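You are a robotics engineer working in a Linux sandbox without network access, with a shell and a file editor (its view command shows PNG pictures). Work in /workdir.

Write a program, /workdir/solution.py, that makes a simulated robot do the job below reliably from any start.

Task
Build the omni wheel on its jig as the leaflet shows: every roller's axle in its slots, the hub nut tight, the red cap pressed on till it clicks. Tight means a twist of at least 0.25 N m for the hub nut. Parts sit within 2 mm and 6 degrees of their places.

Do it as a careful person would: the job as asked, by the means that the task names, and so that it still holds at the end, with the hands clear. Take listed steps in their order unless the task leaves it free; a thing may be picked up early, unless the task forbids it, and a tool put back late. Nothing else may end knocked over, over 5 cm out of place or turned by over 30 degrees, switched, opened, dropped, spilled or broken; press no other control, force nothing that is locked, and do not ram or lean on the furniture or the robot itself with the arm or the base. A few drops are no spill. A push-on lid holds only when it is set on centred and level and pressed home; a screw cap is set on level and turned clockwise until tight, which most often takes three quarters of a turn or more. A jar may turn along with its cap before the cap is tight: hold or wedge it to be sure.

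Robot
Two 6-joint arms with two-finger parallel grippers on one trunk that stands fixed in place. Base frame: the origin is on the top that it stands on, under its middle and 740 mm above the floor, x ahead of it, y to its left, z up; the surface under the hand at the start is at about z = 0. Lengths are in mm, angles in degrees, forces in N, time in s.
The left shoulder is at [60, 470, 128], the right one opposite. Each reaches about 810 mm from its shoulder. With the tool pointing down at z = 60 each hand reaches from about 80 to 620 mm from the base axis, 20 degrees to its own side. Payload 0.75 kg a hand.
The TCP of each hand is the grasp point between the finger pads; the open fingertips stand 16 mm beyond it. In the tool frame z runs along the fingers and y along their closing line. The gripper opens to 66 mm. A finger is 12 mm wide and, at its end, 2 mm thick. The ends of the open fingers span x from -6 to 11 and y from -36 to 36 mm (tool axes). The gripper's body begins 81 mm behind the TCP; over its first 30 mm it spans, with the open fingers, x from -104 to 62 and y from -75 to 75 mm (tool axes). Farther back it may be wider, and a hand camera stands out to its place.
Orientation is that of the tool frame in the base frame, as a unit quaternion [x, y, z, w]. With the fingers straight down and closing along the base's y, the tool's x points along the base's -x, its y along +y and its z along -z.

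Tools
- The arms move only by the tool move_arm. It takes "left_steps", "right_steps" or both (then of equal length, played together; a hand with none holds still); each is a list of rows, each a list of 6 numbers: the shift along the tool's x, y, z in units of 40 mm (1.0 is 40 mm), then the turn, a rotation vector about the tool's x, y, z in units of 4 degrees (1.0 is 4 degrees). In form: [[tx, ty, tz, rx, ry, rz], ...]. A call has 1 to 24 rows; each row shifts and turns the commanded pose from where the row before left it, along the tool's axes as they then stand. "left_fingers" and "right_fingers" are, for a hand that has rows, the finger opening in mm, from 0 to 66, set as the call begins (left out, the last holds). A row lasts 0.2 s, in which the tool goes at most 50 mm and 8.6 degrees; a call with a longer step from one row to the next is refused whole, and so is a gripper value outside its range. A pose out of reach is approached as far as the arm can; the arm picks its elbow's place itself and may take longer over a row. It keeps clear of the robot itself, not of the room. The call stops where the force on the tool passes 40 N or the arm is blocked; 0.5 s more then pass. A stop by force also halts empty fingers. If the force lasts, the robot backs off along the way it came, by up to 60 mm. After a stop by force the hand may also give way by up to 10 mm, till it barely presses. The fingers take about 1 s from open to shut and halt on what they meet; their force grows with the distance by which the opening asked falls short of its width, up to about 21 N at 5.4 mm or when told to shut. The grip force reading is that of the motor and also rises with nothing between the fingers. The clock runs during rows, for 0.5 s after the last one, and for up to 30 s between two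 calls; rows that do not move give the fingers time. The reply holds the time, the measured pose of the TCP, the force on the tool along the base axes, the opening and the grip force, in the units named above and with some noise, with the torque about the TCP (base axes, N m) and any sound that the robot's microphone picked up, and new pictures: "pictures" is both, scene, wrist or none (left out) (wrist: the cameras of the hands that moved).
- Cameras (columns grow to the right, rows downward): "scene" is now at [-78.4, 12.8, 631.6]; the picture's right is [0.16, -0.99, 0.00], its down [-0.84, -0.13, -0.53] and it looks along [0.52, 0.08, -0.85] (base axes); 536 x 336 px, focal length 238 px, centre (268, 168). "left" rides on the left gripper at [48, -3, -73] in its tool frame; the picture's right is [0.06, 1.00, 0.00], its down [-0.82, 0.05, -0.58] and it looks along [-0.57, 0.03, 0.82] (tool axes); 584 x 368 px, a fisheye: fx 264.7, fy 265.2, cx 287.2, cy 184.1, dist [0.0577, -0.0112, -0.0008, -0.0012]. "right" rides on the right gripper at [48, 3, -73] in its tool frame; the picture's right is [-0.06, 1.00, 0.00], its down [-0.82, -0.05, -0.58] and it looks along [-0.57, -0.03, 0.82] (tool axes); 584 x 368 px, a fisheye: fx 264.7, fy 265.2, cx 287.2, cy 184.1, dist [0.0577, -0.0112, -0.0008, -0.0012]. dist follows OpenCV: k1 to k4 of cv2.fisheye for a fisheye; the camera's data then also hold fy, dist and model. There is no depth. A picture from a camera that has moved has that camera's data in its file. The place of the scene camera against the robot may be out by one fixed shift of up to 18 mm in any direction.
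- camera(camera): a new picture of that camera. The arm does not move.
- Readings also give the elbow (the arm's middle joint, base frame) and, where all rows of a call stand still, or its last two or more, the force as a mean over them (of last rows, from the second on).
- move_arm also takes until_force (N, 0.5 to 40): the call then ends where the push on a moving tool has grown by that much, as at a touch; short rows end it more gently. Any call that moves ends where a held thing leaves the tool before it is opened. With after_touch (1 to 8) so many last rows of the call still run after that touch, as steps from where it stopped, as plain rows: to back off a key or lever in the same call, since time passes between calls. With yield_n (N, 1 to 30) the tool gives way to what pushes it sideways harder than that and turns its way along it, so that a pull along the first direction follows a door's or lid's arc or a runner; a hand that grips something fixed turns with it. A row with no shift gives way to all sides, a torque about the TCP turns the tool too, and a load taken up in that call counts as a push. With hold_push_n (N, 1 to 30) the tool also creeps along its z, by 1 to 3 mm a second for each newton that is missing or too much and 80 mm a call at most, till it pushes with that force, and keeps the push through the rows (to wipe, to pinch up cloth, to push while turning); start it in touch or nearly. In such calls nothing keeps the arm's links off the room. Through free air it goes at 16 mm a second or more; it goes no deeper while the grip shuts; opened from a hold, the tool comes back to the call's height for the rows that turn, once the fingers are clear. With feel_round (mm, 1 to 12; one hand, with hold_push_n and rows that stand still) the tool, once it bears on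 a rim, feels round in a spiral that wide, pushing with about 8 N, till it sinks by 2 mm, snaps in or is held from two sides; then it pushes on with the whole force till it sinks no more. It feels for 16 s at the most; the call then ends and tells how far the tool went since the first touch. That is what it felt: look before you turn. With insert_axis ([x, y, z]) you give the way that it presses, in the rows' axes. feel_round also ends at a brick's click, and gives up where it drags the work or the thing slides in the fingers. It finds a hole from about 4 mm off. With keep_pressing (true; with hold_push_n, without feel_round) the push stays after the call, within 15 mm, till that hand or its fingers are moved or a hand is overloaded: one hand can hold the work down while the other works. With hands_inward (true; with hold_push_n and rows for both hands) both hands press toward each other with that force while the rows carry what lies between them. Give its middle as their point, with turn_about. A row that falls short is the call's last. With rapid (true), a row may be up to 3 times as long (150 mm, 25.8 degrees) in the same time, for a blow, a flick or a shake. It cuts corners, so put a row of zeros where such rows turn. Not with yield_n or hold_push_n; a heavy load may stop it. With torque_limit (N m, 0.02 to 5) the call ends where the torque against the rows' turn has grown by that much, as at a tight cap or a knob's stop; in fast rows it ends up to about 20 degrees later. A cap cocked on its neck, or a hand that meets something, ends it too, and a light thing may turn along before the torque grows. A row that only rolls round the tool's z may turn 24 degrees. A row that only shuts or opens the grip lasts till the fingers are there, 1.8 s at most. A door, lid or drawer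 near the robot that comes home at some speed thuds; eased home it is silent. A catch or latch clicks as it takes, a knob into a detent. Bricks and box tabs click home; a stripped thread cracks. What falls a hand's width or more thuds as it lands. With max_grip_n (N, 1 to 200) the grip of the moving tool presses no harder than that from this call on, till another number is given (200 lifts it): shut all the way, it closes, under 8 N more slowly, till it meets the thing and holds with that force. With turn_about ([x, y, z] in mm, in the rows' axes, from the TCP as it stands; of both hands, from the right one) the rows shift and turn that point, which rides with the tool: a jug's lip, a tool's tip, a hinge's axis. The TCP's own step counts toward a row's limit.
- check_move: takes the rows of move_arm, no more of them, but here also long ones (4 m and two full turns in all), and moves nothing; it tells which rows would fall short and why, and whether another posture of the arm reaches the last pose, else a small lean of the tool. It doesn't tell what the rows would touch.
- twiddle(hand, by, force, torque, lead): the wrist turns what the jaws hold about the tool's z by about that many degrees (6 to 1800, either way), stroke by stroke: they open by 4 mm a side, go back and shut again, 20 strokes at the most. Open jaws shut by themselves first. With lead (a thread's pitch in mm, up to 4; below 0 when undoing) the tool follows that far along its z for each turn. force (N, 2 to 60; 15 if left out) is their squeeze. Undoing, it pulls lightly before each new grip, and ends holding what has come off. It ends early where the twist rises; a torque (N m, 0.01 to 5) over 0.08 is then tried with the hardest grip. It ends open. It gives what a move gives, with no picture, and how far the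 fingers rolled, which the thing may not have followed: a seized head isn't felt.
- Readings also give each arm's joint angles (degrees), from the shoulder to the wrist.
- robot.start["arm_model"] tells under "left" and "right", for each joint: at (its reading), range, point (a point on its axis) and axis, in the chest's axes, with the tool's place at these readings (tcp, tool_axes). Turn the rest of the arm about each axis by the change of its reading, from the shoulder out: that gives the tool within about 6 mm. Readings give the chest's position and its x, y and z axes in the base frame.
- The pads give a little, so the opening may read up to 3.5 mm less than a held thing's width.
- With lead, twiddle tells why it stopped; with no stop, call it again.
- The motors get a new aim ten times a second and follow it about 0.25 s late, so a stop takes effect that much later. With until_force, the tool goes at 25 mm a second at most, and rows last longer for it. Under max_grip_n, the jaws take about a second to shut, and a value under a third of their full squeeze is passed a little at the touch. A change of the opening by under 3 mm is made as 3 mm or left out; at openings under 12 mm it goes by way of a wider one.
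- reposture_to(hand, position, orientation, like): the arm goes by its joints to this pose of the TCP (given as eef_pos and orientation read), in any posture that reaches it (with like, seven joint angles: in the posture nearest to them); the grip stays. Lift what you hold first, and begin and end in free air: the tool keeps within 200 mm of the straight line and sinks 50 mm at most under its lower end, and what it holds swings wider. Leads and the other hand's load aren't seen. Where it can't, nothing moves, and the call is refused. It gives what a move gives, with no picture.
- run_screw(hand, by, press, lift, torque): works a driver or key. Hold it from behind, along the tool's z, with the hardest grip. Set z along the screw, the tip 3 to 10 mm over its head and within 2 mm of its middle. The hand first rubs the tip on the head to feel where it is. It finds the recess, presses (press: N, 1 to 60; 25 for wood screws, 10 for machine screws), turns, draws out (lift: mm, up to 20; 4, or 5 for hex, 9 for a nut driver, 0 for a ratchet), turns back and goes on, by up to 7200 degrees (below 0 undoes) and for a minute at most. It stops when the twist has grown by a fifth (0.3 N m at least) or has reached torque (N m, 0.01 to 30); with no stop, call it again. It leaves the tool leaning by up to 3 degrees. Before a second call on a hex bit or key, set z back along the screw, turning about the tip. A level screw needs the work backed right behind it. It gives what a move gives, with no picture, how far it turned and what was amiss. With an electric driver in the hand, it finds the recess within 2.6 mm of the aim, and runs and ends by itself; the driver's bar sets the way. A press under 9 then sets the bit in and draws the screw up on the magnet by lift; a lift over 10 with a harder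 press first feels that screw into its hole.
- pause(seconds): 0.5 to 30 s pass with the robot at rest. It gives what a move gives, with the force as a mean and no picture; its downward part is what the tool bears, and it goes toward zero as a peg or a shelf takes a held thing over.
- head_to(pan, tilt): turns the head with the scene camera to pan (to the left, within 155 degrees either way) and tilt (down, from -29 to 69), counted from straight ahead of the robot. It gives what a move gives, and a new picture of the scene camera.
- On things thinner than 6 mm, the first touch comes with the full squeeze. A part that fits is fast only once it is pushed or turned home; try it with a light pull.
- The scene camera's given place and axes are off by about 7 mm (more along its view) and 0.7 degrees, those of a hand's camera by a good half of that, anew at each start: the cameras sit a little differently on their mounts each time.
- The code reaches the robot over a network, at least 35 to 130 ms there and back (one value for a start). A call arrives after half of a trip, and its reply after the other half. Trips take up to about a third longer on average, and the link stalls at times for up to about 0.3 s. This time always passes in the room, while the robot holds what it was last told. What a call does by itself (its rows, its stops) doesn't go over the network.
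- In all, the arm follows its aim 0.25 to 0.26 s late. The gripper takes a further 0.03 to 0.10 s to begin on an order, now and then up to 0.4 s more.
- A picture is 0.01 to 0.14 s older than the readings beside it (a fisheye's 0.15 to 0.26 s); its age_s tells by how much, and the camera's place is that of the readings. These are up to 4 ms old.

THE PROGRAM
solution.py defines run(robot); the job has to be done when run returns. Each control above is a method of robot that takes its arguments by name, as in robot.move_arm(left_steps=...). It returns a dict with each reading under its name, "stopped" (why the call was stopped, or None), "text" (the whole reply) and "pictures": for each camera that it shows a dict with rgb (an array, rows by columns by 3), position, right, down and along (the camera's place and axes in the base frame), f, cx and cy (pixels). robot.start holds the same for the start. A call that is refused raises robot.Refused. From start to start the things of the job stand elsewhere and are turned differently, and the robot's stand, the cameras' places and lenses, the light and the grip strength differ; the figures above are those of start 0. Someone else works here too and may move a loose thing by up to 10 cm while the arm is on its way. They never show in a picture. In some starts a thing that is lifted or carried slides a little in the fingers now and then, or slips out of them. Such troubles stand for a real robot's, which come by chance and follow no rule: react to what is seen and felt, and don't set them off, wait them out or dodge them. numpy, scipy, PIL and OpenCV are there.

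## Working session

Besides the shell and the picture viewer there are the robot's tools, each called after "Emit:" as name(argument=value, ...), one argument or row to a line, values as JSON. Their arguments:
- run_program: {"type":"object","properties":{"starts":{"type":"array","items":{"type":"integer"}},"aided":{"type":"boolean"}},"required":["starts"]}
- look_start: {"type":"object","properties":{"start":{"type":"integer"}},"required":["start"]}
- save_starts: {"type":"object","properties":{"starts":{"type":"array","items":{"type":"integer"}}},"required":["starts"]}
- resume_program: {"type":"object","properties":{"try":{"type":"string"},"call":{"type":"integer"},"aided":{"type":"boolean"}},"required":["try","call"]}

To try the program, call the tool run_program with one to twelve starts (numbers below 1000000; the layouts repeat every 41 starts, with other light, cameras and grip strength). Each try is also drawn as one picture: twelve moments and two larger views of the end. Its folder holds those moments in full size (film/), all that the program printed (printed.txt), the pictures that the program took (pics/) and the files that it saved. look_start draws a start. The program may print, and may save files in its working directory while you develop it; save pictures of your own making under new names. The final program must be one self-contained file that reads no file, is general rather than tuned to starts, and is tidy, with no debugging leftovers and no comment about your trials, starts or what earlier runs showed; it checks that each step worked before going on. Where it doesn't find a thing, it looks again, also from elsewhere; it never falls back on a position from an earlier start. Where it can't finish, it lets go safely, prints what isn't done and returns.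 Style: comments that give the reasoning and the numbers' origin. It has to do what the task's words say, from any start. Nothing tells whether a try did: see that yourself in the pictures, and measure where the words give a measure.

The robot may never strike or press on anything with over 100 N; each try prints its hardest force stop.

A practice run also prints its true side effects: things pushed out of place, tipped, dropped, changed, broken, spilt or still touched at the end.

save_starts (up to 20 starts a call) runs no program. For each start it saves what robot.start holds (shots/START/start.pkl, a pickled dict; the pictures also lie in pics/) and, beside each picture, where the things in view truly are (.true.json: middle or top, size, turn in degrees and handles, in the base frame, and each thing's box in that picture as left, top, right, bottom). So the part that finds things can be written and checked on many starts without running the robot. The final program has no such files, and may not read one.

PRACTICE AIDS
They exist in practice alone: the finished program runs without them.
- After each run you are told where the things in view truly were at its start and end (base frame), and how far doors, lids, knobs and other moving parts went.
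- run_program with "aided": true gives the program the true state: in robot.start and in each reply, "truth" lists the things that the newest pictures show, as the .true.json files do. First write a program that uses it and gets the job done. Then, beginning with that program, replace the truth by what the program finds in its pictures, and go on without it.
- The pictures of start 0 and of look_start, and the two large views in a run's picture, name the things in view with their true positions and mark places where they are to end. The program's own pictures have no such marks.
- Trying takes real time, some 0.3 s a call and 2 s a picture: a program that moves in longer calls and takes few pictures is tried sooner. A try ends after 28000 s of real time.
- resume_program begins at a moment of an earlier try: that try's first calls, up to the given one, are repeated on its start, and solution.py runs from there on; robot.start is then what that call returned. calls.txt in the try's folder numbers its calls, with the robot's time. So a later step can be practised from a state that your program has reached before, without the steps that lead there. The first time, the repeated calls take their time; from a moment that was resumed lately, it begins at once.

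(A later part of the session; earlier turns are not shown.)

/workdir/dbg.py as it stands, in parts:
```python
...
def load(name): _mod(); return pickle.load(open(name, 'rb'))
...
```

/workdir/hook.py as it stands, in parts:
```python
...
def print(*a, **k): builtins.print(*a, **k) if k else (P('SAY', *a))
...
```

Emit:
run_program(
  starts=[29,30,35,37,38,39],
  aided=true,
)

```text
start 29: the program ran to its end; ended at 1199 s after 671 calls; force stops 3, the hardest at 43 N; side effects: none; picture: runs/035_start29/film.png
truly, at the start (base frame, mm): rubber roller middle [79.0, 268.0, 12.0], turned -20.0 degrees; rubber roller middle [286.0, 356.0, 12.0], turned 4.0 degrees; rubber roller middle [229.0, 463.0, 12.0], turned 112.0 degrees; rubber roller middle [110.0, 53.0, 12.0], turned 102.0 degrees; rubber roller middle [451.0, 90.0, 12.0], turned 87.0 degrees; rubber roller middle [146.0, -68.0, 12.0], turned -135.0 degrees; rubber roller middle [410.0, -1.0, 12.0], turned -98.0 degrees; rubber roller middle [430.0, 187.0, 12.0], turned 154.0 degrees; rubber roller middle [233.0, 2.0, 12.0], turned 165.0 degrees; rubber roller middle [427.0, -175.0, 12.0], turned 170.0 degrees; middle plate middle [385.0, 457.0, 18.0], turned -87.0 degrees; cover plate middle [267.0, -260.0, 9.0], turned -116.0 degrees; hub nut middle [539.0, -224.0, 6.0], turned 129.0 degrees; thread cap middle [604.0, 340.0, 7.0], turned -74.0 degrees; hub plate middle [298.0, 100.0, 66.0], turned -90.0 degrees; roller rack middle [340.0, -70.0, 10.0], turned -90.0 degrees
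truly, at the end (base frame, mm): rubber roller middle [283.0, 148.0, 71.0], turned 18.0 degrees; rubber roller middle [351.0, 101.0, 44.0], turned -90.0 degrees; rubber roller middle [283.0, 52.0, 71.0], turned -17.0 degrees; rubber roller middle [340.0, 131.0, 71.0], turned 127.0 degrees; rubber roller middle [258.0, 130.0, 44.0], turned 54.0 degrees; rubber roller middle [341.0, 71.0, 71.0], turned -126.0 degrees; rubber roller middle [316.0, 52.0, 44.0], turned -161.0 degrees; rubber roller middle [315.0, 149.0, 44.0], turned 162.0 degrees; rubber roller middle [259.0, 69.0, 44.0], turned 126.0 degrees; rubber roller middle [248.0, 99.0, 71.0], turned 90.0 degrees; middle plate middle [300.0, 100.0, 65.0], turned -162.0 degrees; cover plate middle [199.0, 162.0, 9.0], turned -128.0 degrees; hub nut middle [539.0, -224.0, 6.0], turned 129.0 degrees; roller rack middle [340.0, 272.0, 10.0], turned -91.0 degrees; hub plate middle [298.0, 100.0, 66.0], turned -90.0 degrees

start 30: the program ran to its end; ended at 1488 s after 828 calls; force stops 0; side effects: none; picture: runs/035_start30/film.png
truly, at the start (base frame, mm): rubber roller middle [181.0, 345.0, 12.0], turned -178.0 degrees; rubber roller middle [327.0, 360.0, 12.0], turned -29.0 degrees; rubber roller middle [464.0, 209.0, 12.0], turned 76.0 degrees; rubber roller middle [410.0, 338.0, 12.0], turned 29.0 degrees; rubber roller middle [432.0, 91.0, 12.0], turned 119.0 degrees; rubber roller middle [104.0, 57.0, 12.0], turned 173.0 degrees; rubber roller middle [357.0, -10.0, 12.0], turned 123.0 degrees; rubber roller middle [450.0, -227.0, 12.0], turned 135.0 degrees; rubber roller middle [165.0, -123.0, 12.0], turned -115.0 degrees; rubber roller middle [423.0, 26.0, 12.0], turned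 25.0 degrees; middle plate middle [316.0, 484.0, 18.0], turned 88.0 degrees; cover plate middle [324.0, -242.0, 9.0], turned -91.0 degrees; hub nut middle [542.0, -195.0, 6.0], turned -143.0 degrees; thread cap middle [44.0, 154.0, 7.0], turned -101.0 degrees; hub plate middle [298.0, 100.0, 66.0], turned -90.0 degrees; roller rack middle [324.0, 255.0, 10.0], turned -91.0 degrees
truly, at the end (base frame, mm): rubber roller middle [284.0, 148.0, 71.0], turned -162.0 degrees; rubber roller middle [342.0, 130.0, 71.0], turned -54.0 degrees; rubber roller middle [249.0, 101.0, 71.0], turned 90.0 degrees; rubber roller middle [351.0, 100.0, 44.0], turned 90.0 degrees; rubber roller middle [259.0, 131.0, 44.0], turned 54.0 degrees; rubber roller middle [316.0, 149.0, 44.0], turned 162.0 degrees; rubber roller middle [258.0, 71.0, 44.0], turned 126.0 degrees; rubber roller middle [285.0, 51.0, 71.0], turned 162.0 degrees; rubber roller middle [341.0, 69.0, 71.0], turned -126.0 degrees; rubber roller middle [316.0, 52.0, 44.0], turned 18.0 degrees; middle plate middle [300.0, 100.0, 65.0], turned -18.0 degrees; cover plate middle [298.0, 99.0, 83.0], turned 125.0 degrees; hub nut middle [441.0, -63.0, 19.0], turned 139.0 degrees; thread cap middle [44.0, 154.0, 7.0], turned -101.0 degrees; roller rack middle [324.0, 255.0, 10.0], turned -91.0 degrees; hub plate middle [298.0, 100.0, 66.0], turned -90.0 degrees

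start 35: the program ran to its end; ended at 1431 s after 927 calls; force stops 0; side effects: none; picture: runs/035_start35/film.png
truly, at the start (base frame, mm): rubber roller middle [259.0, 238.0, 12.0], turned 50.0 degrees; rubber roller middle [445.0, -62.0, 12.0], turned 159.0 degrees; rubber roller middle [509.0, 307.0, 12.0], turned 27.0 degrees; rubber roller middle [78.0, 116.0, 12.0], turned -129.0 degrees; rubber roller middle [467.0, 162.0, 15.0], turned -171.0 degrees; rubber roller middle [191.0, -2.0, 12.0], turned 99.0 degrees; rubber roller middle [314.0, -313.0, 12.0], turned 92.0 degrees; rubber roller middle [117.0, 47.0, 12.0], turned 37.0 degrees; rubber roller middle [467.0, 76.0, 12.0], turned -123.0 degrees; rubber roller middle [445.0, -263.0, 12.0], turned 77.0 degrees; middle plate middle [244.0, 387.0, 18.0], turned -137.0 degrees; cover plate middle [190.0, -329.0, 9.0], turned 135.0 degrees; hub nut middle [439.0, 4.0, 6.0], turned -47.0 degrees; thread cap middle [329.0, 87.0, 7.0], turned -8.0 degrees; hub plate middle [298.0, 0.0, 66.0], turned -90.0 degrees; roller rack middle [340.0, -170.0, 10.0], turned -90.0 degrees
truly, at the end (base frame, mm): rubber roller middle [288.0, 50.0, 71.0], turned 14.0 degrees; rubber roller middle [313.0, -49.0, 44.0], turned -165.0 degrees; rubber roller middle [343.0, 28.0, 71.0], turned -58.0 degrees; rubber roller middle [351.0, -2.0, 44.0], turned -93.0 degrees; rubber roller middle [339.0, -32.0, 71.0], turned 50.0 degrees; rubber roller middle [319.0, 47.0, 44.0], turned 159.0 degrees; rubber roller middle [281.0, -47.0, 71.0], turned 158.0 degrees; rubber roller middle [257.0, -28.0, 44.0], turned -57.0 degrees; rubber roller middle [260.0, 32.0, 44.0], turned -129.0 degrees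; rubber roller middle [249.0, 3.0, 71.0], turned 86.0 degrees; middle plate middle [300.0, 0.0, 65.0], turned -166.0 degrees; cover plate middle [302.0, 0.0, 83.0], turned -94.0 degrees; hub nut middle [300.0, 0.0, 98.0], turned -61.0 degrees; thread cap middle [300.0, 0.0, 113.0], turned -103.0 degrees; roller rack middle [340.0, -170.0, 10.0], turned -90.0 degrees; roller rack middle [340.0, 169.0, 10.0], turned -90.0 degrees

start 37: the program ran to its end; ended at 1203 s after 810 calls; force stops 0; side effects: none; picture: runs/035_start37/film.png
truly, at the start (base frame, mm): rubber roller middle [558.0, 330.0, 12.0], turned 31.0 degrees; rubber roller middle [162.0, 221.0, 12.0], turned -151.0 degrees; rubber roller middle [183.0, 89.0, 12.0], turned 177.0 degrees; rubber roller middle [75.0, 205.0, 12.0], turned 42.0 degrees; rubber roller middle [484.0, 257.0, 12.0], turned 105.0 degrees; rubber roller middle [164.0, -90.0, 12.0], turned -9.0 degrees; rubber roller middle [503.0, -268.0, 12.0], turned -33.0 degrees; rubber roller middle [209.0, -271.0, 12.0], turned 99.0 degrees; rubber roller middle [142.0, -7.0, 12.0], turned -103.0 degrees; rubber roller middle [422.0, -24.0, 12.0], turned -113.0 degrees; middle plate middle [302.0, 307.0, 18.0], turned -84.0 degrees; cover plate middle [378.0, -393.0, 9.0], turned 176.0 degrees; hub nut middle [100.0, -287.0, 6.0], turned -27.0 degrees; thread cap middle [327.0, 429.0, 7.0], turned -103.0 degrees; hub plate middle [298.0, 0.0, 66.0], turned -90.0 degrees; roller rack middle [340.0, 170.0, 10.0], turned -90.0 degrees
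truly, at the end (base frame, mm): rubber roller middle [351.0, -3.0, 44.0], turned -92.0 degrees; rubber roller middle [286.0, 49.0, 71.0], turned -165.0 degrees; rubber roller middle [313.0, -49.0, 44.0], turned -164.0 degrees; rubber roller middle [343.0, 27.0, 71.0], turned 123.0 degrees; rubber roller middle [249.0, 3.0, 71.0], turned 88.0 degrees; rubber roller middle [317.0, 48.0, 44.0], turned -20.0 degrees; rubber roller middle [282.0, -47.0, 71.0], turned -21.0 degrees; rubber roller middle [339.0, -32.0, 71.0], turned 52.0 degrees; rubber roller middle [258.0, -28.0, 44.0], turned -56.0 degrees; rubber roller middle [260.0, 31.0, 44.0], turned -128.0 degrees; middle plate middle [300.0, 0.0, 65.0], turned -93.0 degrees; cover plate middle [301.0, 2.0, 83.0], turned -20.0 degrees; hub nut middle [300.0, 0.0, 98.0], turned -42.0 degrees; thread cap middle [300.0, 0.0, 113.0], turned 171.0 degrees; roller rack middle [340.0, 170.0, 10.0], turned -90.0 degrees; roller rack middle [340.0, -169.0, 10.0], turned -91.0 degrees

start 38: the program ran to its end; ended at 1986 s after 1249 calls; force stops 0; side effects: none; picture: runs/035_start38/film.png
truly, at the start (base frame, mm): rubber roller middle [380.0, 110.0, 12.0], turned 65.0 degrees; rubber roller middle [292.0, 271.0, 12.0], turned -48.0 degrees; rubber roller middle [158.0, 120.0, 12.0], turned 28.0 degrees; rubber roller middle [421.0, 374.0, 12.0], turned -48.0 degrees; rubber roller middle [450.0, 110.0, 12.0], turned 132.0 degrees; rubber roller middle [110.0, -278.0, 12.0], turned 57.0 degrees; rubber roller middle [400.0, -70.0, 12.0], turned -173.0 degrees; rubber roller middle [513.0, -322.0, 12.0], turned 138.0 degrees; rubber roller middle [261.0, -399.0, 12.0], turned -132.0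 degrees; rubber roller middle [409.0, -6.0, 12.0], turned -164.0 degrees; middle plate middle [246.0, 419.0, 18.0], turned -12.0 degrees; cover plate middle [322.0, -294.0, 9.0], turned -1.0 degrees; hub nut middle [104.0, -29.0, 6.0], turned 172.0 degrees; thread cap middle [110.0, 180.0, 7.0], turned -88.0 degrees; hub plate middle [298.0, 0.0, 66.0], turned -90.0 degrees; roller rack middle [340.0, -170.0, 10.0], turned -90.0 degrees
truly, at the end (base frame, mm): rubber roller middle [260.0, 31.0, 44.0], turned 51.0 degrees; rubber roller middle [343.0, 29.0, 71.0], turned -57.0 degrees; rubber roller middle [319.0, 48.0, 44.0], turned -21.0 degrees; rubber roller middle [287.0, 49.0, 71.0], turned -165.0 degrees; rubber roller middle [258.0, -28.0, 44.0], turned -57.0 degrees; rubber roller middle [340.0, -32.0, 71.0], turned 51.0 degrees; rubber roller middle [282.0, -48.0, 71.0], turned 159.0 degrees; rubber roller middle [249.0, 2.0, 71.0], turned -93.0 degrees; rubber roller middle [351.0, -2.0, 44.0], turned -93.0 degrees; rubber roller middle [314.0, -49.0, 44.0], turned -165.0 degrees; middle plate middle [300.0, 0.0, 65.0], turned -93.0 degrees; cover plate middle [298.0, -1.0, 83.0], turned 123.0 degrees; hub nut middle [300.0, 0.0, 98.0], turned -171.0 degrees; thread cap middle [300.0, 0.0, 113.0], turned -178.0 degrees; roller rack middle [340.0, 176.0, 10.0], turned -92.0 degrees; roller rack middle [340.0, -170.0, 10.0], turned -90.0 degrees

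start 39: the program ran to its end; ended at 1650 s after 456 calls; force stops 0; side effects: none; picture: runs/035_start39/film.png
truly, at the start (base frame, mm): rubber roller middle [408.0, 36.0, 12.0], turned -8.0 degrees; rubber roller middle [397.0, 256.0, 12.0], turned -50.0 degrees; rubber roller middle [163.0, 97.0, 12.0], turned 33.0 degrees; rubber roller middle [539.0, 342.0, 12.0], turned 38.0 degrees; rubber roller middle [179.0, 17.0, 12.0], turned -143.0 degrees; rubber roller middle [416.0, -84.0, 12.0], turned -63.0 degrees; rubber roller middle [115.0, -122.0, 16.0], turned 163.0 degrees; rubber roller middle [470.0, -273.0, 12.0], turned -5.0 degrees; rubber roller middle [397.0, -292.0, 12.0], turned -150.0 degrees; rubber roller middle [413.0, 91.0, 12.0], turned 147.0 degrees; middle plate middle [273.0, 394.0, 18.0], turned -32.0 degrees; cover plate middle [100.0, -287.0, 9.0], turned 171.0 degrees; hub nut middle [310.0, -361.0, 6.0], turned 35.0 degrees; thread cap middle [148.0, 213.0, 7.0], turned -67.0 degrees; hub plate middle [298.0, 0.0, 66.0], turned -90.0 degrees; roller rack middle [340.0, 170.0, 10.0], turned -90.0 degrees
truly, at the end (base frame, mm): rubber roller middle [315.0, 49.0, 44.0], turned -17.0 degrees; rubber roller middle [397.0, 256.0, 12.0], turned -50.0 degrees; rubber roller middle [351.0, 1.0, 44.0], turned 91.0 degrees; rubber roller middle [539.0, 342.0, 12.0], turned 38.0 degrees; rubber roller middle [316.0, -48.0, 44.0], turned -161.0 degrees; rubber roller middle [259.0, -30.0, 44.0], turned -53.0 degrees; rubber roller middle [115.0, -122.0, 16.0], turned 163.0 degrees; rubber roller middle [470.0, -273.0, 12.0], turned -5.0 degrees; rubber roller middle [397.0, -292.0, 12.0], turned -150.0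 degrees; rubber roller middle [259.0, 30.0, 44.0], turned 55.0 degrees; middle plate middle [427.0, 44.0, 18.0], turned 152.0 degrees; cover plate middle [100.0, -287.0, 9.0], turned 171.0 degrees; hub nut middle [310.0, -361.0, 6.0], turned 35.0 degrees; thread cap middle [148.0, 213.0, 7.0], turned -67.0 degrees; roller rack middle [340.0, 170.0, 10.0], turned -90.0 degrees; roller rack middle [215.0, -130.0, 10.0], turned -94.0 degrees
```

```bash
cd /workdir && cat > sd.sh <<'EOF'
#!/bin/bash
for d in runs/$1; do echo "== $d"; grep -E "SAY|fallen.*array|took False|END|set down" $d/out.txt | grep -v "truth \[\]" | grep -v "SAY dropped" | grep -v "SAY   \[" | sed 's/array//g; s/  */ /g' | cut -c1-130 | awk '{k=$3 $4 $5 $6 $7; c[k]++; if (c[k]<=2) print}' | head -${2:-30}; done
EOF
chmod +x sd.sh; ./sd.sh "035_start*"
```

```text
== runs/035_start29
[209 349s] SAY DROP middle 0.73 [283. 200. 126.]
[214 353s] fallen middle [(([268.35, 234.77, 18.63, 15.69, -6.49, 40.08]), 17, 'd2')] 6.7
[214 353s] SAY truth [('middle', [267.0, 230.0, 35.0], 17)]
[229 383s] SAY DROP middle 0.12 [254. 232. 73.]
[234 388s] SAY truth [('middle', [260.0, 217.0, 34.0], 9)]
[337 544s] took False 43.7
[466 763s] SAY DROP cover 0.79 [291. 31. 130.]
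[471 768s] SAY truth [('cover', [308.0, -71.0, 26.0], 169)]
[476 783s] fallen cover [(([316.31, -45.85, 54.56, 35.53, -9.19, 52.15]), 35, 'd9')] 5.6
[488 808s] took False 65.7
[509 895s] fallen cover [(([305.65, -77.29, 28.08, 10.81, -3.87, 36.84]), 11, 'd11')] 7.8
[525 938s] SAY the cover is not seen in the fingers
[530 947s] SAY the right arm was stopped: stopped in row 12 (right hand): the held thing left the tool; the commanded pose is now 
[535 953s] SAY truth [('cover', [216.0, -19.0, 13.0], 172)]
[561 1004s] SAY DROP cover 0.55 [204. 180. 111.]
[566 1009s] fallen cover [(([202.38, 176.76, 2.31, -11.88, -6.98, -2.59]), 14, 'd12')] 6.8
[566 1009s] SAY truth [('cover', [199.0, 182.0, 9.0], 180)]
[570 1024s] took False 66.0
[602 1072s] SAY the left arm was stopped: stopped in row 4 (left hand): the force on the tool passed its limit at 40 N (the readin
[612 1091s] SAY the left arm was stopped: stopped in row 9 (left hand): the force on the tool passed its limit at 43 N (the readin
[634 1124s] set down [ 81.46 138.03 10.55 0.2 0.07 2.37]
[634 1124s] SAY truth [('cover', [81.0, 140.0, 9.0], 180)]
[666 1188s] SAY a cover is not in its seat
[669 1192s] SAY truth [('cover', [199.0, 162.0, 9.0], 180)]
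[671 1199s] SAY Not done: the cover plate, the hub nut, the red cap, tightening the nut, pressing the cap home
[671 1199s] END cpu 194
== runs/035_start30
[227 376s] SAY DROP middle 0.12 [313. 442. 51.]
[232 382s] fallen middle [(([305.94, 437. , 0.25, -0.13, 0.35, 54.38]), 0, 'd2')] 9.0
[246 416s] SAY DROP middle 0.11 [302. 408. 50.]
[251 422s] fallen middle [(([296.42, 406.53, 0.55, -0.06, 0.42, 42.04]), 0, 'd4')] 9.7
[291 503s] took False 43.8
[389 661s] SAY no roller could be reached
[400 686s] SAY no roller could be reached
[496 849s] SAY DROP cover 0.13 [ 319. -226. 66.]
[501 855s] fallen cover [(([ 316.66, -225.2 , 0.69, -0.56, 0.15, 21.61]), 1, 'd11')] 5.7
[517 893s] SAY DROP cover 0.8 [287. 25. 129.]
[522 898s] SAY truth [('cover', [299.0, 1.0, 48.0], 44)]
[540 939s] fallen cover [(([298.89, 7.43, 39.42, 44.16, -8.39, 19.93]), 45, 'd13')] 16.4
[568 1004s] set down [ 98.9 -136.04 1.88 -0.17 -0.31 0.02]
[615 1078s] SAY DROP nut 0.32 [441. -80. 77.]
[620 1083s] SAY truth [('nut', [441.0, -63.0, 19.0], 148)]
[644 1129s] SAY no nut is to be seen
[647 1133s] SAY truth [('nut', [441.0, -63.0, 19.0], 148)]
[672 1187s] SAY no nut is to be seen
[716 1272s] SAY no nut could be reached
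[724 1283s] took False 53.7
[735 1305s] SAY no nut could be reached
[743 1316s] took False 53.7
[828 1488s] SAY Not done: the hub nut, the red cap, tightening the nut, pressing the cap home
[828 1488s] END cpu 187
== runs/035_start35
[61 131s] set down [119.71 -21.09 0.66 0.55 -0.47 0. ]
[225 388s] SAY DROP middle 0.16 [288. 337. 72.]
[246 422s] SAY DROP middle 0.12 [298. 278. 64.]
[251 428s] SAY truth [('middle', [293.0, 274.0, 26.0], 7)]
[425 706s] took False 61.7
[439 731s] took False 43.9
[452 755s] took False 43.9
[536 909s] SAY DROP cover 0.12 [ 215. -287. 65.]
[557 945s] SAY DROP cover 0.39 [ 249. -156. 117.]
[562 950s] SAY truth [('cover', [247.0, -159.0, 29.0], 0)]
[607 1030s] SAY DROP nut 0.11 [445. 2. 61.]
[628 1060s] SAY DROP nut 0.36 [413. -10. 80.]
[859 1343s] SAY DROP cap 0.29 [183. -20. 79.]
[884 1378s] set down [157.64 -58.55 -0.06 0.28 -0.6 -0. ]
[927 1431s] SAY The wheel is built.
[927 1431s] END cpu 125
== runs/035_start37
[223 362s] SAY DROP middle 0.09 [281. 307. 54.]
[243 396s] SAY DROP middle 0.19 [285. 280. 84.]
[461 741s] SAY DROP cover 0.28 [ 300. -278. 96.]
[480 773s] SAY the right arm was stopped: stopped in row 6 (right hand): the held thing left the tool; the commanded pose is now t
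[485 778s] SAY truth [('cover', [250.0, -256.0, 19.0], 10)]
[530 854s] SAY DROP nut 0.26 [ 144. -187. 89.]
[549 879s] SAY DROP nut 0.13 [ 158. -164. 61.]
[563 898s] SAY the right arm was stopped: stopped in row 6 (right hand): the held thing left the tool; the commanded pose is now t
[760 1138s] SAY DROP cap 0.17 [377. 375. 64.]
[810 1203s] SAY The wheel is built.
[810 1203s] END cpu 80
== runs/035_start38
[47 108s] took False 44.0
[205 375s] SAY DROP middle 0.75 [355. 98. 128.]
[210 380s] SAY truth [('middle', [358.0, 117.0, 33.0], 14)]
[232 421s] set down [ 138.39 -179.47 12.66 -0.21 0.79 29.72]
[250 459s] SAY DROP middle 0.73 [280. 86. 124.]
[255 464s] fallen middle [(([282.24, 81.18, 33.3 , -32.15, 5.13, 39.62]), 32, 'd2')] 19.5
[255 464s] SAY truth [('middle', [282.0, 91.0, 48.0], 32)]
[275 521s] set down [122.5 76.28 3.09 -0.35 0.2 0.74]
[473 838s] SAY DROP cover 0.3 [ 265. -223. 106.]
[478 843s] SAY truth [('cover', [267.0, -228.0, 23.0], 13)]
[493 873s] SAY DROP cover 0.53 [ 264. -146. 123.]
[498 878s] fallen cover [(([ 265.57, -127.32, 17.23, -15.3 , 1.02, 8.73]), 15, 'd6')] 7.1
[498 878s] SAY truth [('cover', [266.0, -125.0, 25.0], 16)]
[543 959s] SAY DROP nut 0.49 [240. -61. 122.]
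[553 970s] took False 54.4
[566 991s] took False 54.1
[579 1012s] took False 54.1
[919 1559s] set down [139.12 -40.81 -1.67 -0.27 -0.33 -0. ]
[932 1578s] SAY DROP nut 0.38 [237. -73. 121.]
[958 1615s] set down [142.82 -57.52 -1.43 0.19 -1.08 -0. ]
[1159 1849s] SAY the right arm was stopped: stopped in row 1 (right hand): the held thing left the tool; the commanded pose is now
[1205 1924s] SAY DROP cap 0.41 [175. 75. 89.]
[1249 1986s] SAY The wheel is built.
[1249 1986s] END cpu 207
== runs/035_start39
[203 367s] SAY DROP middle 0.77 [334. 78. 128.]
[208 372s] SAY truth [('middle', [427.0, 44.0, 18.0], 180)]
[235 549s] SAY no middle is to be seen
[238 555s] SAY truth [('middle', [427.0, 44.0, 18.0], 180)]
[266 692s] SAY no middle is to be seen
[456 1650s] SAY Not done: the middle plate, the upper rollers, the cover plate, the hub nut, the red cap, tightening the nut, pres
[456 1650s] END cpu 877
```

```bash
cd /workdir && cat > t4.py <<'EOF'
import pickle, glob, numpy as np
for f in sorted(glob.glob('runs/0*/log.pkl')):
    try: L = pickle.load(open(f, 'rb'))
    except Exception: continue
    for n, (name, k, r) in enumerate(L):
        if 'left the tool' in str(r.get('stopped')):
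            side = 'left' if 'left hand' in r['stopped'] else 'right'
            for m in range(n, 0, -1):
                if L[m][1].get(side + '_fingers') == 0: break
            g = L[m][2]
            print(f.split('/')[1], n, 'since grip', round(r['t'] - g['t'], 1), 's', n - m, 'calls; width', g[side + '_grip_width'], 'moved', (np.array(r[side + '_eef_pos']) - g[side + '_eef_pos']).round(), r['stopped'][:18], len(k.get(side+'_steps', [])), 'force', g[side+'_grasp_force'])
EOF
python3 t4.py; sed -n '/^\[543/,/^\[620/p' runs/035_start38/out.txt | cut -c1-150 | head -50
```

```text
025_start18 244 since grip 23.8 s 14 calls; width 38.0 moved [ -79. -455.   67.] stopped in row 3 ( 5 force 33.5
027_start75 477 since grip 4.5 s 3 calls; width 36.8 moved [-65. 110.  76.] stopped in row 5 ( 19 force 33.0
028_start49 263 since grip 5.8 s 3 calls; width 42.0 moved [ -48. -128.  114.] stopped in row 12  24 force 32.9
028_start73 433 since grip 2.2 s 1 calls; width 36.0 moved [-0.  0. 39.] stopped in row 6 ( 8 force 33.1
028_start74 244 since grip 4.3 s 3 calls; width 41.8 moved [ 15. -50.  68.] stopped in row 5 ( 24 force 23.6
028_start77 218 since grip 2.3 s 1 calls; width 41.6 moved [-1. -3. 40.] stopped in row 6 ( 8 force 32.9
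033_start17 228 since grip 2.4 s 1 calls; width 41.2 moved [ 1. -0. 40.] stopped in row 8 ( 8 force 32.8
033_start17 518 since grip 2.2 s 1 calls; width 36.7 moved [-1. -2. 36.] stopped in row 6 ( 8 force 32.6
035_start29 530 since grip 6.9 s 3 calls; width 51.1 moved [-120.  -12.   22.] stopped in row 12  23 force 28.2
035_start29 651 since grip 8.0 s 3 calls; width 51.1 moved [203. -46. 108.] stopped in row 23  23 force 27.7
035_start37 480 since grip 4.7 s 3 calls; width 51.6 moved [-54.  39.  99.] stopped in row 6 ( 6 force 32.7
035_start37 563 since grip 2.1 s 1 calls; width 35.8 moved [ 2. -0. 38.] stopped in row 6 ( 8 force 33.2
035_start38 1159 since grip 50.8 s 60 calls; width 35.8 moved [-7. 13.  7.] stopped in row 1 ( 1 force 20.7
[543 959s] SAY DROP nut 0.49 [240. -61. 122.]
[543 959s] SAY dropped
[548 964s]    spot +nut[240. -63.] 
[548 964s] SAY truth []
[548 964s] CHOOSE nut right [239.83 -62.94  -1.16  -0.  ] grip 2 cost 1.02 lean 13 of 1 cpu 0.3
[553 970s]    spot -nut[239. -62.] d8
[553 970s]  took False 54.4
[553 970s] SEARCH nut
[555 975s]    spot +nut[240. -65.] 
[561 983s] CHOOSE nut right [239.66 -63.63  -2.17  -0.  ] grip 2 cost 0.93 lean 12 of 1 cpu 0.3
[566 991s]    spot -nut[239. -62.] d9
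[566 991s]  took False 54.1
[566 991s] SEARCH nut
[568 997s]    spot +nut[238. -64.] 
[574 1005s] CHOOSE nut right [240.08 -62.96  -1.05   0.  ] grip 2 cost 1.04 lean 12 of 1 cpu 0.3
[579 1012s]    spot -nut[241. -61.] d10
[579 1012s]  took False 54.1
[579 1012s] SEARCH nut
[583 1019s]    spot +nut[241. -62.] 
[587 1024s] CHOOSE nut right [240.37 -61.91  -1.9    0.  ] grip 2 cost 1.3 lean 12 of 1 cpu 0.3
[592 1031s]    spot -nut[240. -62.] d11
[592 1031s]  took False 54.1
[592 1031s] SEARCH nut
[594 1036s]    spot +nut[240. -64.] 
[600 1044s] CHOOSE nut right [240.18 -62.87  -1.95   0.  ] grip 2 cost 1.09 lean 12 of 1 cpu 0.3
[605 1051s]    spot -nut[240. -62.] d12
[605 1051s]  took False 54.1
[605 1051s] SEARCH nut
[607 1057s]    spot +nut[239. -63.] 
[613 1065s] CHOOSE nut right [240.1  -63.63  -0.8   -0.  ] grip 2 cost 1.04 lean 12 of 1 cpu 0.4
[618 1073s]    spot -nut[240. -62.] d13
[618 1073s]  took False 54.1
[618 1073s] SEARCH nut
[622 1080s]    spot +nut[240. -63.] 
[626 1086s] CHOOSE nut right [240.27 -61.71  -2.11  -0.  ] grip 2 cost 1.39 lean 12 of 1 cpu 0.4
[631 1093s]    spot -nut[239. -62.] d14
[631 1093s]  took False 54.1
[631 1093s] SEARCH nut
[633 1097s]    spot +nut[240. -64.] 
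[639 1106s] CHOOSE nut right [239.33 -63.32  -2.53  -0.  ] grip 2 cost 0.89 lean 12 of 1 cpu 0.3
[644 1114s]    spot -nut[241. -61.] d15
[644 1114s]  took False 54.1
[644 1114s] SEARCH nut
[646 1120s]    spot +nut[239. -64.] 
[652 1128s] CHOOSE nut right [240.29 -62.11  -1.31  -0.  ] grip 2 cost 1.23 lean 11 of 1 cpu 0.6
[657 1136s]    spot -nut[239. -62.] d16
[657 1136s]  took False 54.1
[657 1136s] SEARCH nut
[661 1143s]    spot +nut[240. -62.] 
[665 1148s] CHOOSE nut right [239.87 -62.17  -2.06   0.  ] grip 2 cost 1.21 lean 12 of 1 cpu 0.6
```

```bash
cd /workdir && sed -n '/^\[1090/,/^\[1200/p' runs/035_start38/out.txt | cut -c1-190 | head -40; awk -F'[][ ]' '$2>1080 && $2<1200' runs/035_start38/out.txt | cut -c1-190 | head -30; python3 - <<'EOF'
import pickle
L=pickle.load(open('/workdir/runs/035_start38/log.pkl','rb'))
for n in list(range(1100,1150,8))+list(range(1150,1163)):
    r=L[n][2]; print(n, r.get('right_eef_pos'), r.get('right_grip_width'), r.get('right_wrist_torque'), r.get('right_joint angles',[0])[-1], r.get('heard'))
EOF
```

```text
[1093 1789s]    twists 49 [0.02, 0.09, 0.08] [0.06, 0.06, 0.06, 0.05, 0.04, 0.05, 0.04, 0.07, 0.05] q6 162
[1095 1793s]    wheel r 0.78 467 [0.03 0.24 0.03 0.14 0.08 0.02] yaw 178.2 
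[1095 1793s]   SEAT nut True 0.88 94 [-0.12 -0.12 -0.98 -0.12  0.18  0.  ] ([300.0, 0.0, 99.0], 87.0, 0)
[1098 1797s]    settle 3 [-0.15 -0.09  0.5 ] [-0.59  0.42 -1.23]
[1159 1849s] SAY   [1159] STOP stopped in row 1 (right hand): the held thing left the tool; the commanded pose is now the measured one
[1159 1849s] SAY the right arm was stopped: stopped in row 1 (right hand): the held thing left the tool; the commanded pose is now the measured one
[1161 1851s]    twists 60 [0.0, 0.01, 0.03] [0.21, 0.27, 0.26, 0.32, 0.09, 0.19, 0.23, 0.15, 0.11] q6 150
[1163 1854s] SAY truth []
[1163 1854s] TIGHTEN
[1170 1868s]    wheel r 0.79 472 NONE yaw 178.2 d37
[1170 1868s]   SEAT nut True 0.86 101 [-0.21 -0.56 -0.74 -0.29  0.4  -0.  ] ([300.0, 0.0, 98.0], -165.0, 0)
[1176 1876s]    settle 6 [-0.57  0.69  2.13] [-0.35  0.14 -1.27]
[1187 1886s]    twists 10 [0.0, 0.01, 0.16] [0.01, 0.16, 0.04, 0.21, 0.26, 0.27, 0.34, 0.39, 0.41] q6 -131
[1188 1889s] CHOOSE cap left [107.68 179.78   0.3    0.  ] grip 0 cost 0.01 lean 0 of 1 cpu 0.3
[1197 1912s]    settle 1 [-0.49 -0.5   0.78] [ 0.7  -0.3   0.34]
[1199 1916s]    sink left 0.0 [-0.4, 1.5, -0.7]
1100 [297.1, 1.9, 114.3] 35.8 [0.13, -0.05, -0.01] -158.6 None
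1108 [296.7, 2.3, 114.4] 35.8 [0.42, -0.01, 0.03] -110.9 None
1116 [297.0, 2.3, 114.2] 35.8 [0.09, -0.13, 0.07] -63.0 None
1124 [296.8, 2.2, 114.1] 35.8 [-0.11, 0.28, 0.05] -14.9 None
1132 [296.8, 2.2, 113.7] 35.8 [-0.1, 0.22, 0.08] 33.1 None
1140 [296.4, 1.8, 114.2] 35.8 [0.01, 0.09, 0.06] 81.1 None
1148 [294.8, 3.4, 113.9] 36.5 [0.07, 0.09, 0.31] 110.7 None
1150 [293.3, 5.0, 114.6] 35.4 [-0.06, 0.05, 0.21] 119.4 None
1151 [293.2, 5.6, 114.8] 35.0 [-0.03, 0.04, 0.27] 121.9 None
1152 [293.1, 6.1, 114.9] 34.9 [-0.07, 0.06, 0.26] 124.1 None
1153 [292.7, 6.5, 115.0] 35.0 [0.32, -0.19, 0.32] 126.3 None
1154 [292.2, 7.1, 115.7] 34.1 [-0.03, 0.04, 0.09] 129.4 None
1155 [292.1, 9.0, 116.5] 30.6 [-0.02, -0.09, 0.19] 135.5 None
1156 [292.0, 9.2, 116.9] 29.8 [0.2, -0.12, 0.23] 137.8 None
1157 [291.4, 10.3, 117.9] 25.4 [0.28, -0.17, 0.15] 140.5 None
1158 [291.1, 12.3, 120.1] 18.2 [0.15, 0.01, 0.11] 143.3 None
1159 [289.9, 14.9, 120.9] 0.0 [-0.17, 0.06, 0.03] 149.7 None
1160 [290.0, 15.3, 120.9] 0.0 [0.12, -0.13, -0.01] 149.7 None
1161 [289.2, 15.0, 121.0] 12.2 [0.05, -0.05, 0.01] 149.7 None
1162 [287.9, 14.2, 167.8] 12.0 [-0.16, 0.05, 0.02] 149.9 None
```

View /workdir/runs/035_start38/d008.jpg

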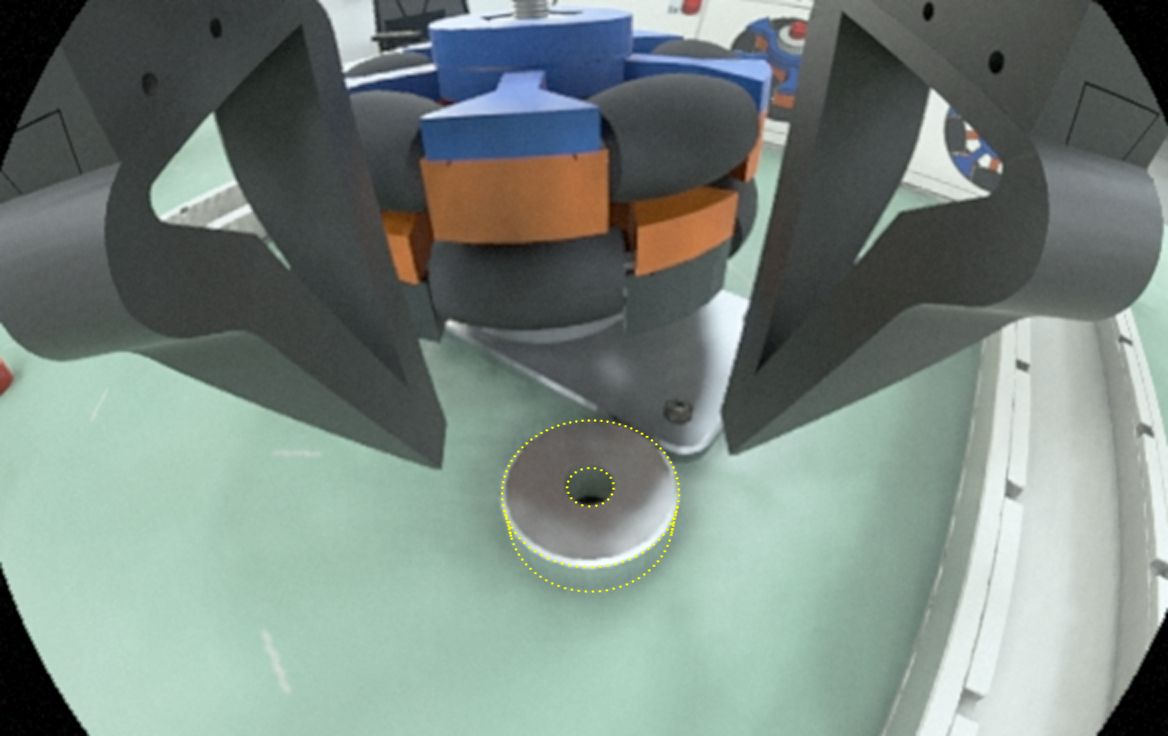

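```bash
cd /workdir && for f in runs/02[6-8]_start*/out.txt runs/03[2-5]_start*/out.txt; do l=$(grep "twists" $f | tail -2 | sed 's/.*\] \[/[/; s/\] q6/] /' | tr '\n' ' '); [ -n "$l" ] && echo "$(echo $f | cut -d/ -f2 | sed 's/_start/ /') $l"; done | sed 's/0\././g; s/, / /g'
```

```text
026 18 [.07 .07 .01 .04 .09 .34 .38 .3 .16]  160 [.04 .01 .54]  -157 
026 2 [.06 .05 .06 .05 .06 .07 .05 .07 .0]  158 [.07 .09 .08 .1 .06 .1 .33 .42 .45]  121 
026 3 [.08 .06 .02 .05 .07 .04 .07 .09 .34]  158 [.07 .12 .33 .34 .39 .44 .44 .43 .49]  -133 
027 41 [.04 .06 .06 .01 .04 .06 .2 .3 .34]  158 [.05 .01 .16 .37 .43 .45 .55]  -140 
027 42 [.03 .01 .01 .04 .0 .04 .03 .04 .04]  162 [.06 .08 .08 .07 .15 .24 .3 .4 .45]  106 
027 54 [.04 .05 .05 .05 .05 .06 .04 .03 .06]  162 [.07 .05 .08 .03 .07 .26 .41 .43 .53]  160 
027 56 [.01 .07 .05 .08 .05 .08 .04 .06 .19]  159 [.01 .01 .42 .53]  -151 
027 64 [.05 .07 .08 .06 .03 .07 .04 .08 .0]  162 [.25 .38 .33 .27 .22 .03 .26 .4 .46]  134 
027 75 [.08 .05 .08 .06 .08 .04 .04 .02 .04]  161 [.06 .07 .07 .24 .32 .35 .41 .13 .56]  133 
028 48 [.06 .03 .04 .05 .03 .06 .07 .02 .04]  158 [.08 .05 .14 .25 .29 .37 .43 .42 .5]  115 
028 49 [.08 .03 .02 .06 .04 .04 .06 .06 .07]  161 [.07 .06 .04 .06 .05 .21 .28 .34 .47]  160 
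028 53 [.04 .04 .06 .02 .08 .08 .06 .04 .02]  159 [.25 .23 .2 .15 .17 .32 .39 .43 .45]  130 
028 57 [.0 .06 .03 .11 .27 .24 .14 .08 .35]  163 [.25 .21 .17 .07 .27 .33 .41 .42 .46]  -129 
028 60 [.03 .02 .02 .03 .04 .06 .16 .27 .08]  161 [.02 .03 .44 .55]  -151 
028 63 [.02 .12 .01 .04 .05 .05 .05 .05 .07]  161 [.31 .08 .32 .23 .34 .26 .09 .05 .5]  142 
028 72 [.08 .0 .04 .04 .02 .07 .04 .01 .06]  158 [.08 .02 .12 .13 .28 .29 .41 .42 .45]  144 
028 73 [.04 .03 .07 .05 .06 .04 .03 .05 .09]  159 [.03 .05 .07 .06 .2 .32 .38 .43 .52]  121 
028 74 [.07 .01 .09 .08 .08 .05 .08 .06 .04]  158 [.04 .07 .06 .09 .2 .28 .36 .46 .53]  132 
028 77 [.05 .02 .04 .05 .02 .0 .02 .04 .05]  158 [.06 .06 .08 .24 .26 .3 .35 .41 .51]  111 
032 46 [.09 .04 .09 .05 .05 .07 .08 .06 .08]  158 [.18 .31 .31 .29 .02 .07 .21 .46 .54]  -84 
033 11 [.05 .05 .03 .04 .02 .06 .05 .03 .05]  160 [.07 .06 .03 .17 .24 .32 .35 .39 .44]  109 
033 14 [.05 .06 .01 .07 .06 .05 .02 .14 .28]  159 [.02 .02 .41 .34 .29 .25 .12 .42 .46]  -135 
033 17 [.09 .06 .05 .05 .04 .05 .07 .06 .21]  158 [.32 .36 .43 .39 .29 .15 .24 .38 .49]  -130 
033 21 [.04 .04 .05 .05 .03 .03 .04 .06 .03]  162 [.07 .19 .19 .14 .2 .29 .38 .42 .46]  125 
033 24 [.04 .09 .06 .08 .1 .05 .05 .02 .15]  158 [.01 .18 .09 .24 .33 .33 .42 .41 .49]  -133 
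033 26 [.02 .09 .06 .02 .07 .25 .27 .26 .23]  160 [.01 .05 .32 .37 .46]  -149 
033 28 [.19 .17 .24 .25 .32 .41 .06 .14 .02]  161 [.02 .01 .23 .25 .32 .47]  -146 
033 6 [.1 .06 .04 .04 .16 .26 .32 .32 .18]  159 [.01 .03 .38 .45]  -151 
033 81 [.05 .04 .05 .04 .05 .08 .07 .03 .05]  162 [.09 .04 .05 .05 .12 .27 .34 .42 .45]  107 
033 9 [.05 .06 .07 .06 .04 .03 .05 .14 .36]  158 [.05 .01 .19 .29 .4 .41 .49]  -143 
035 35 [.0 .05 .05 .04 .08 .11 .32 .32 .26]  158 [.02 .04 .46]  -151 
035 37 [.04 .04 .06 .05 .06 .06 .04 .04 .03]  162 [.07 .07 .06 .03 .03 .1 .26 .34 .44]  91 
035 38 [.21 .27 .26 .32 .09 .19 .23 .15 .11]  150 [.01 .16 .04 .21 .26 .27 .34 .39 .41]  -131 
```

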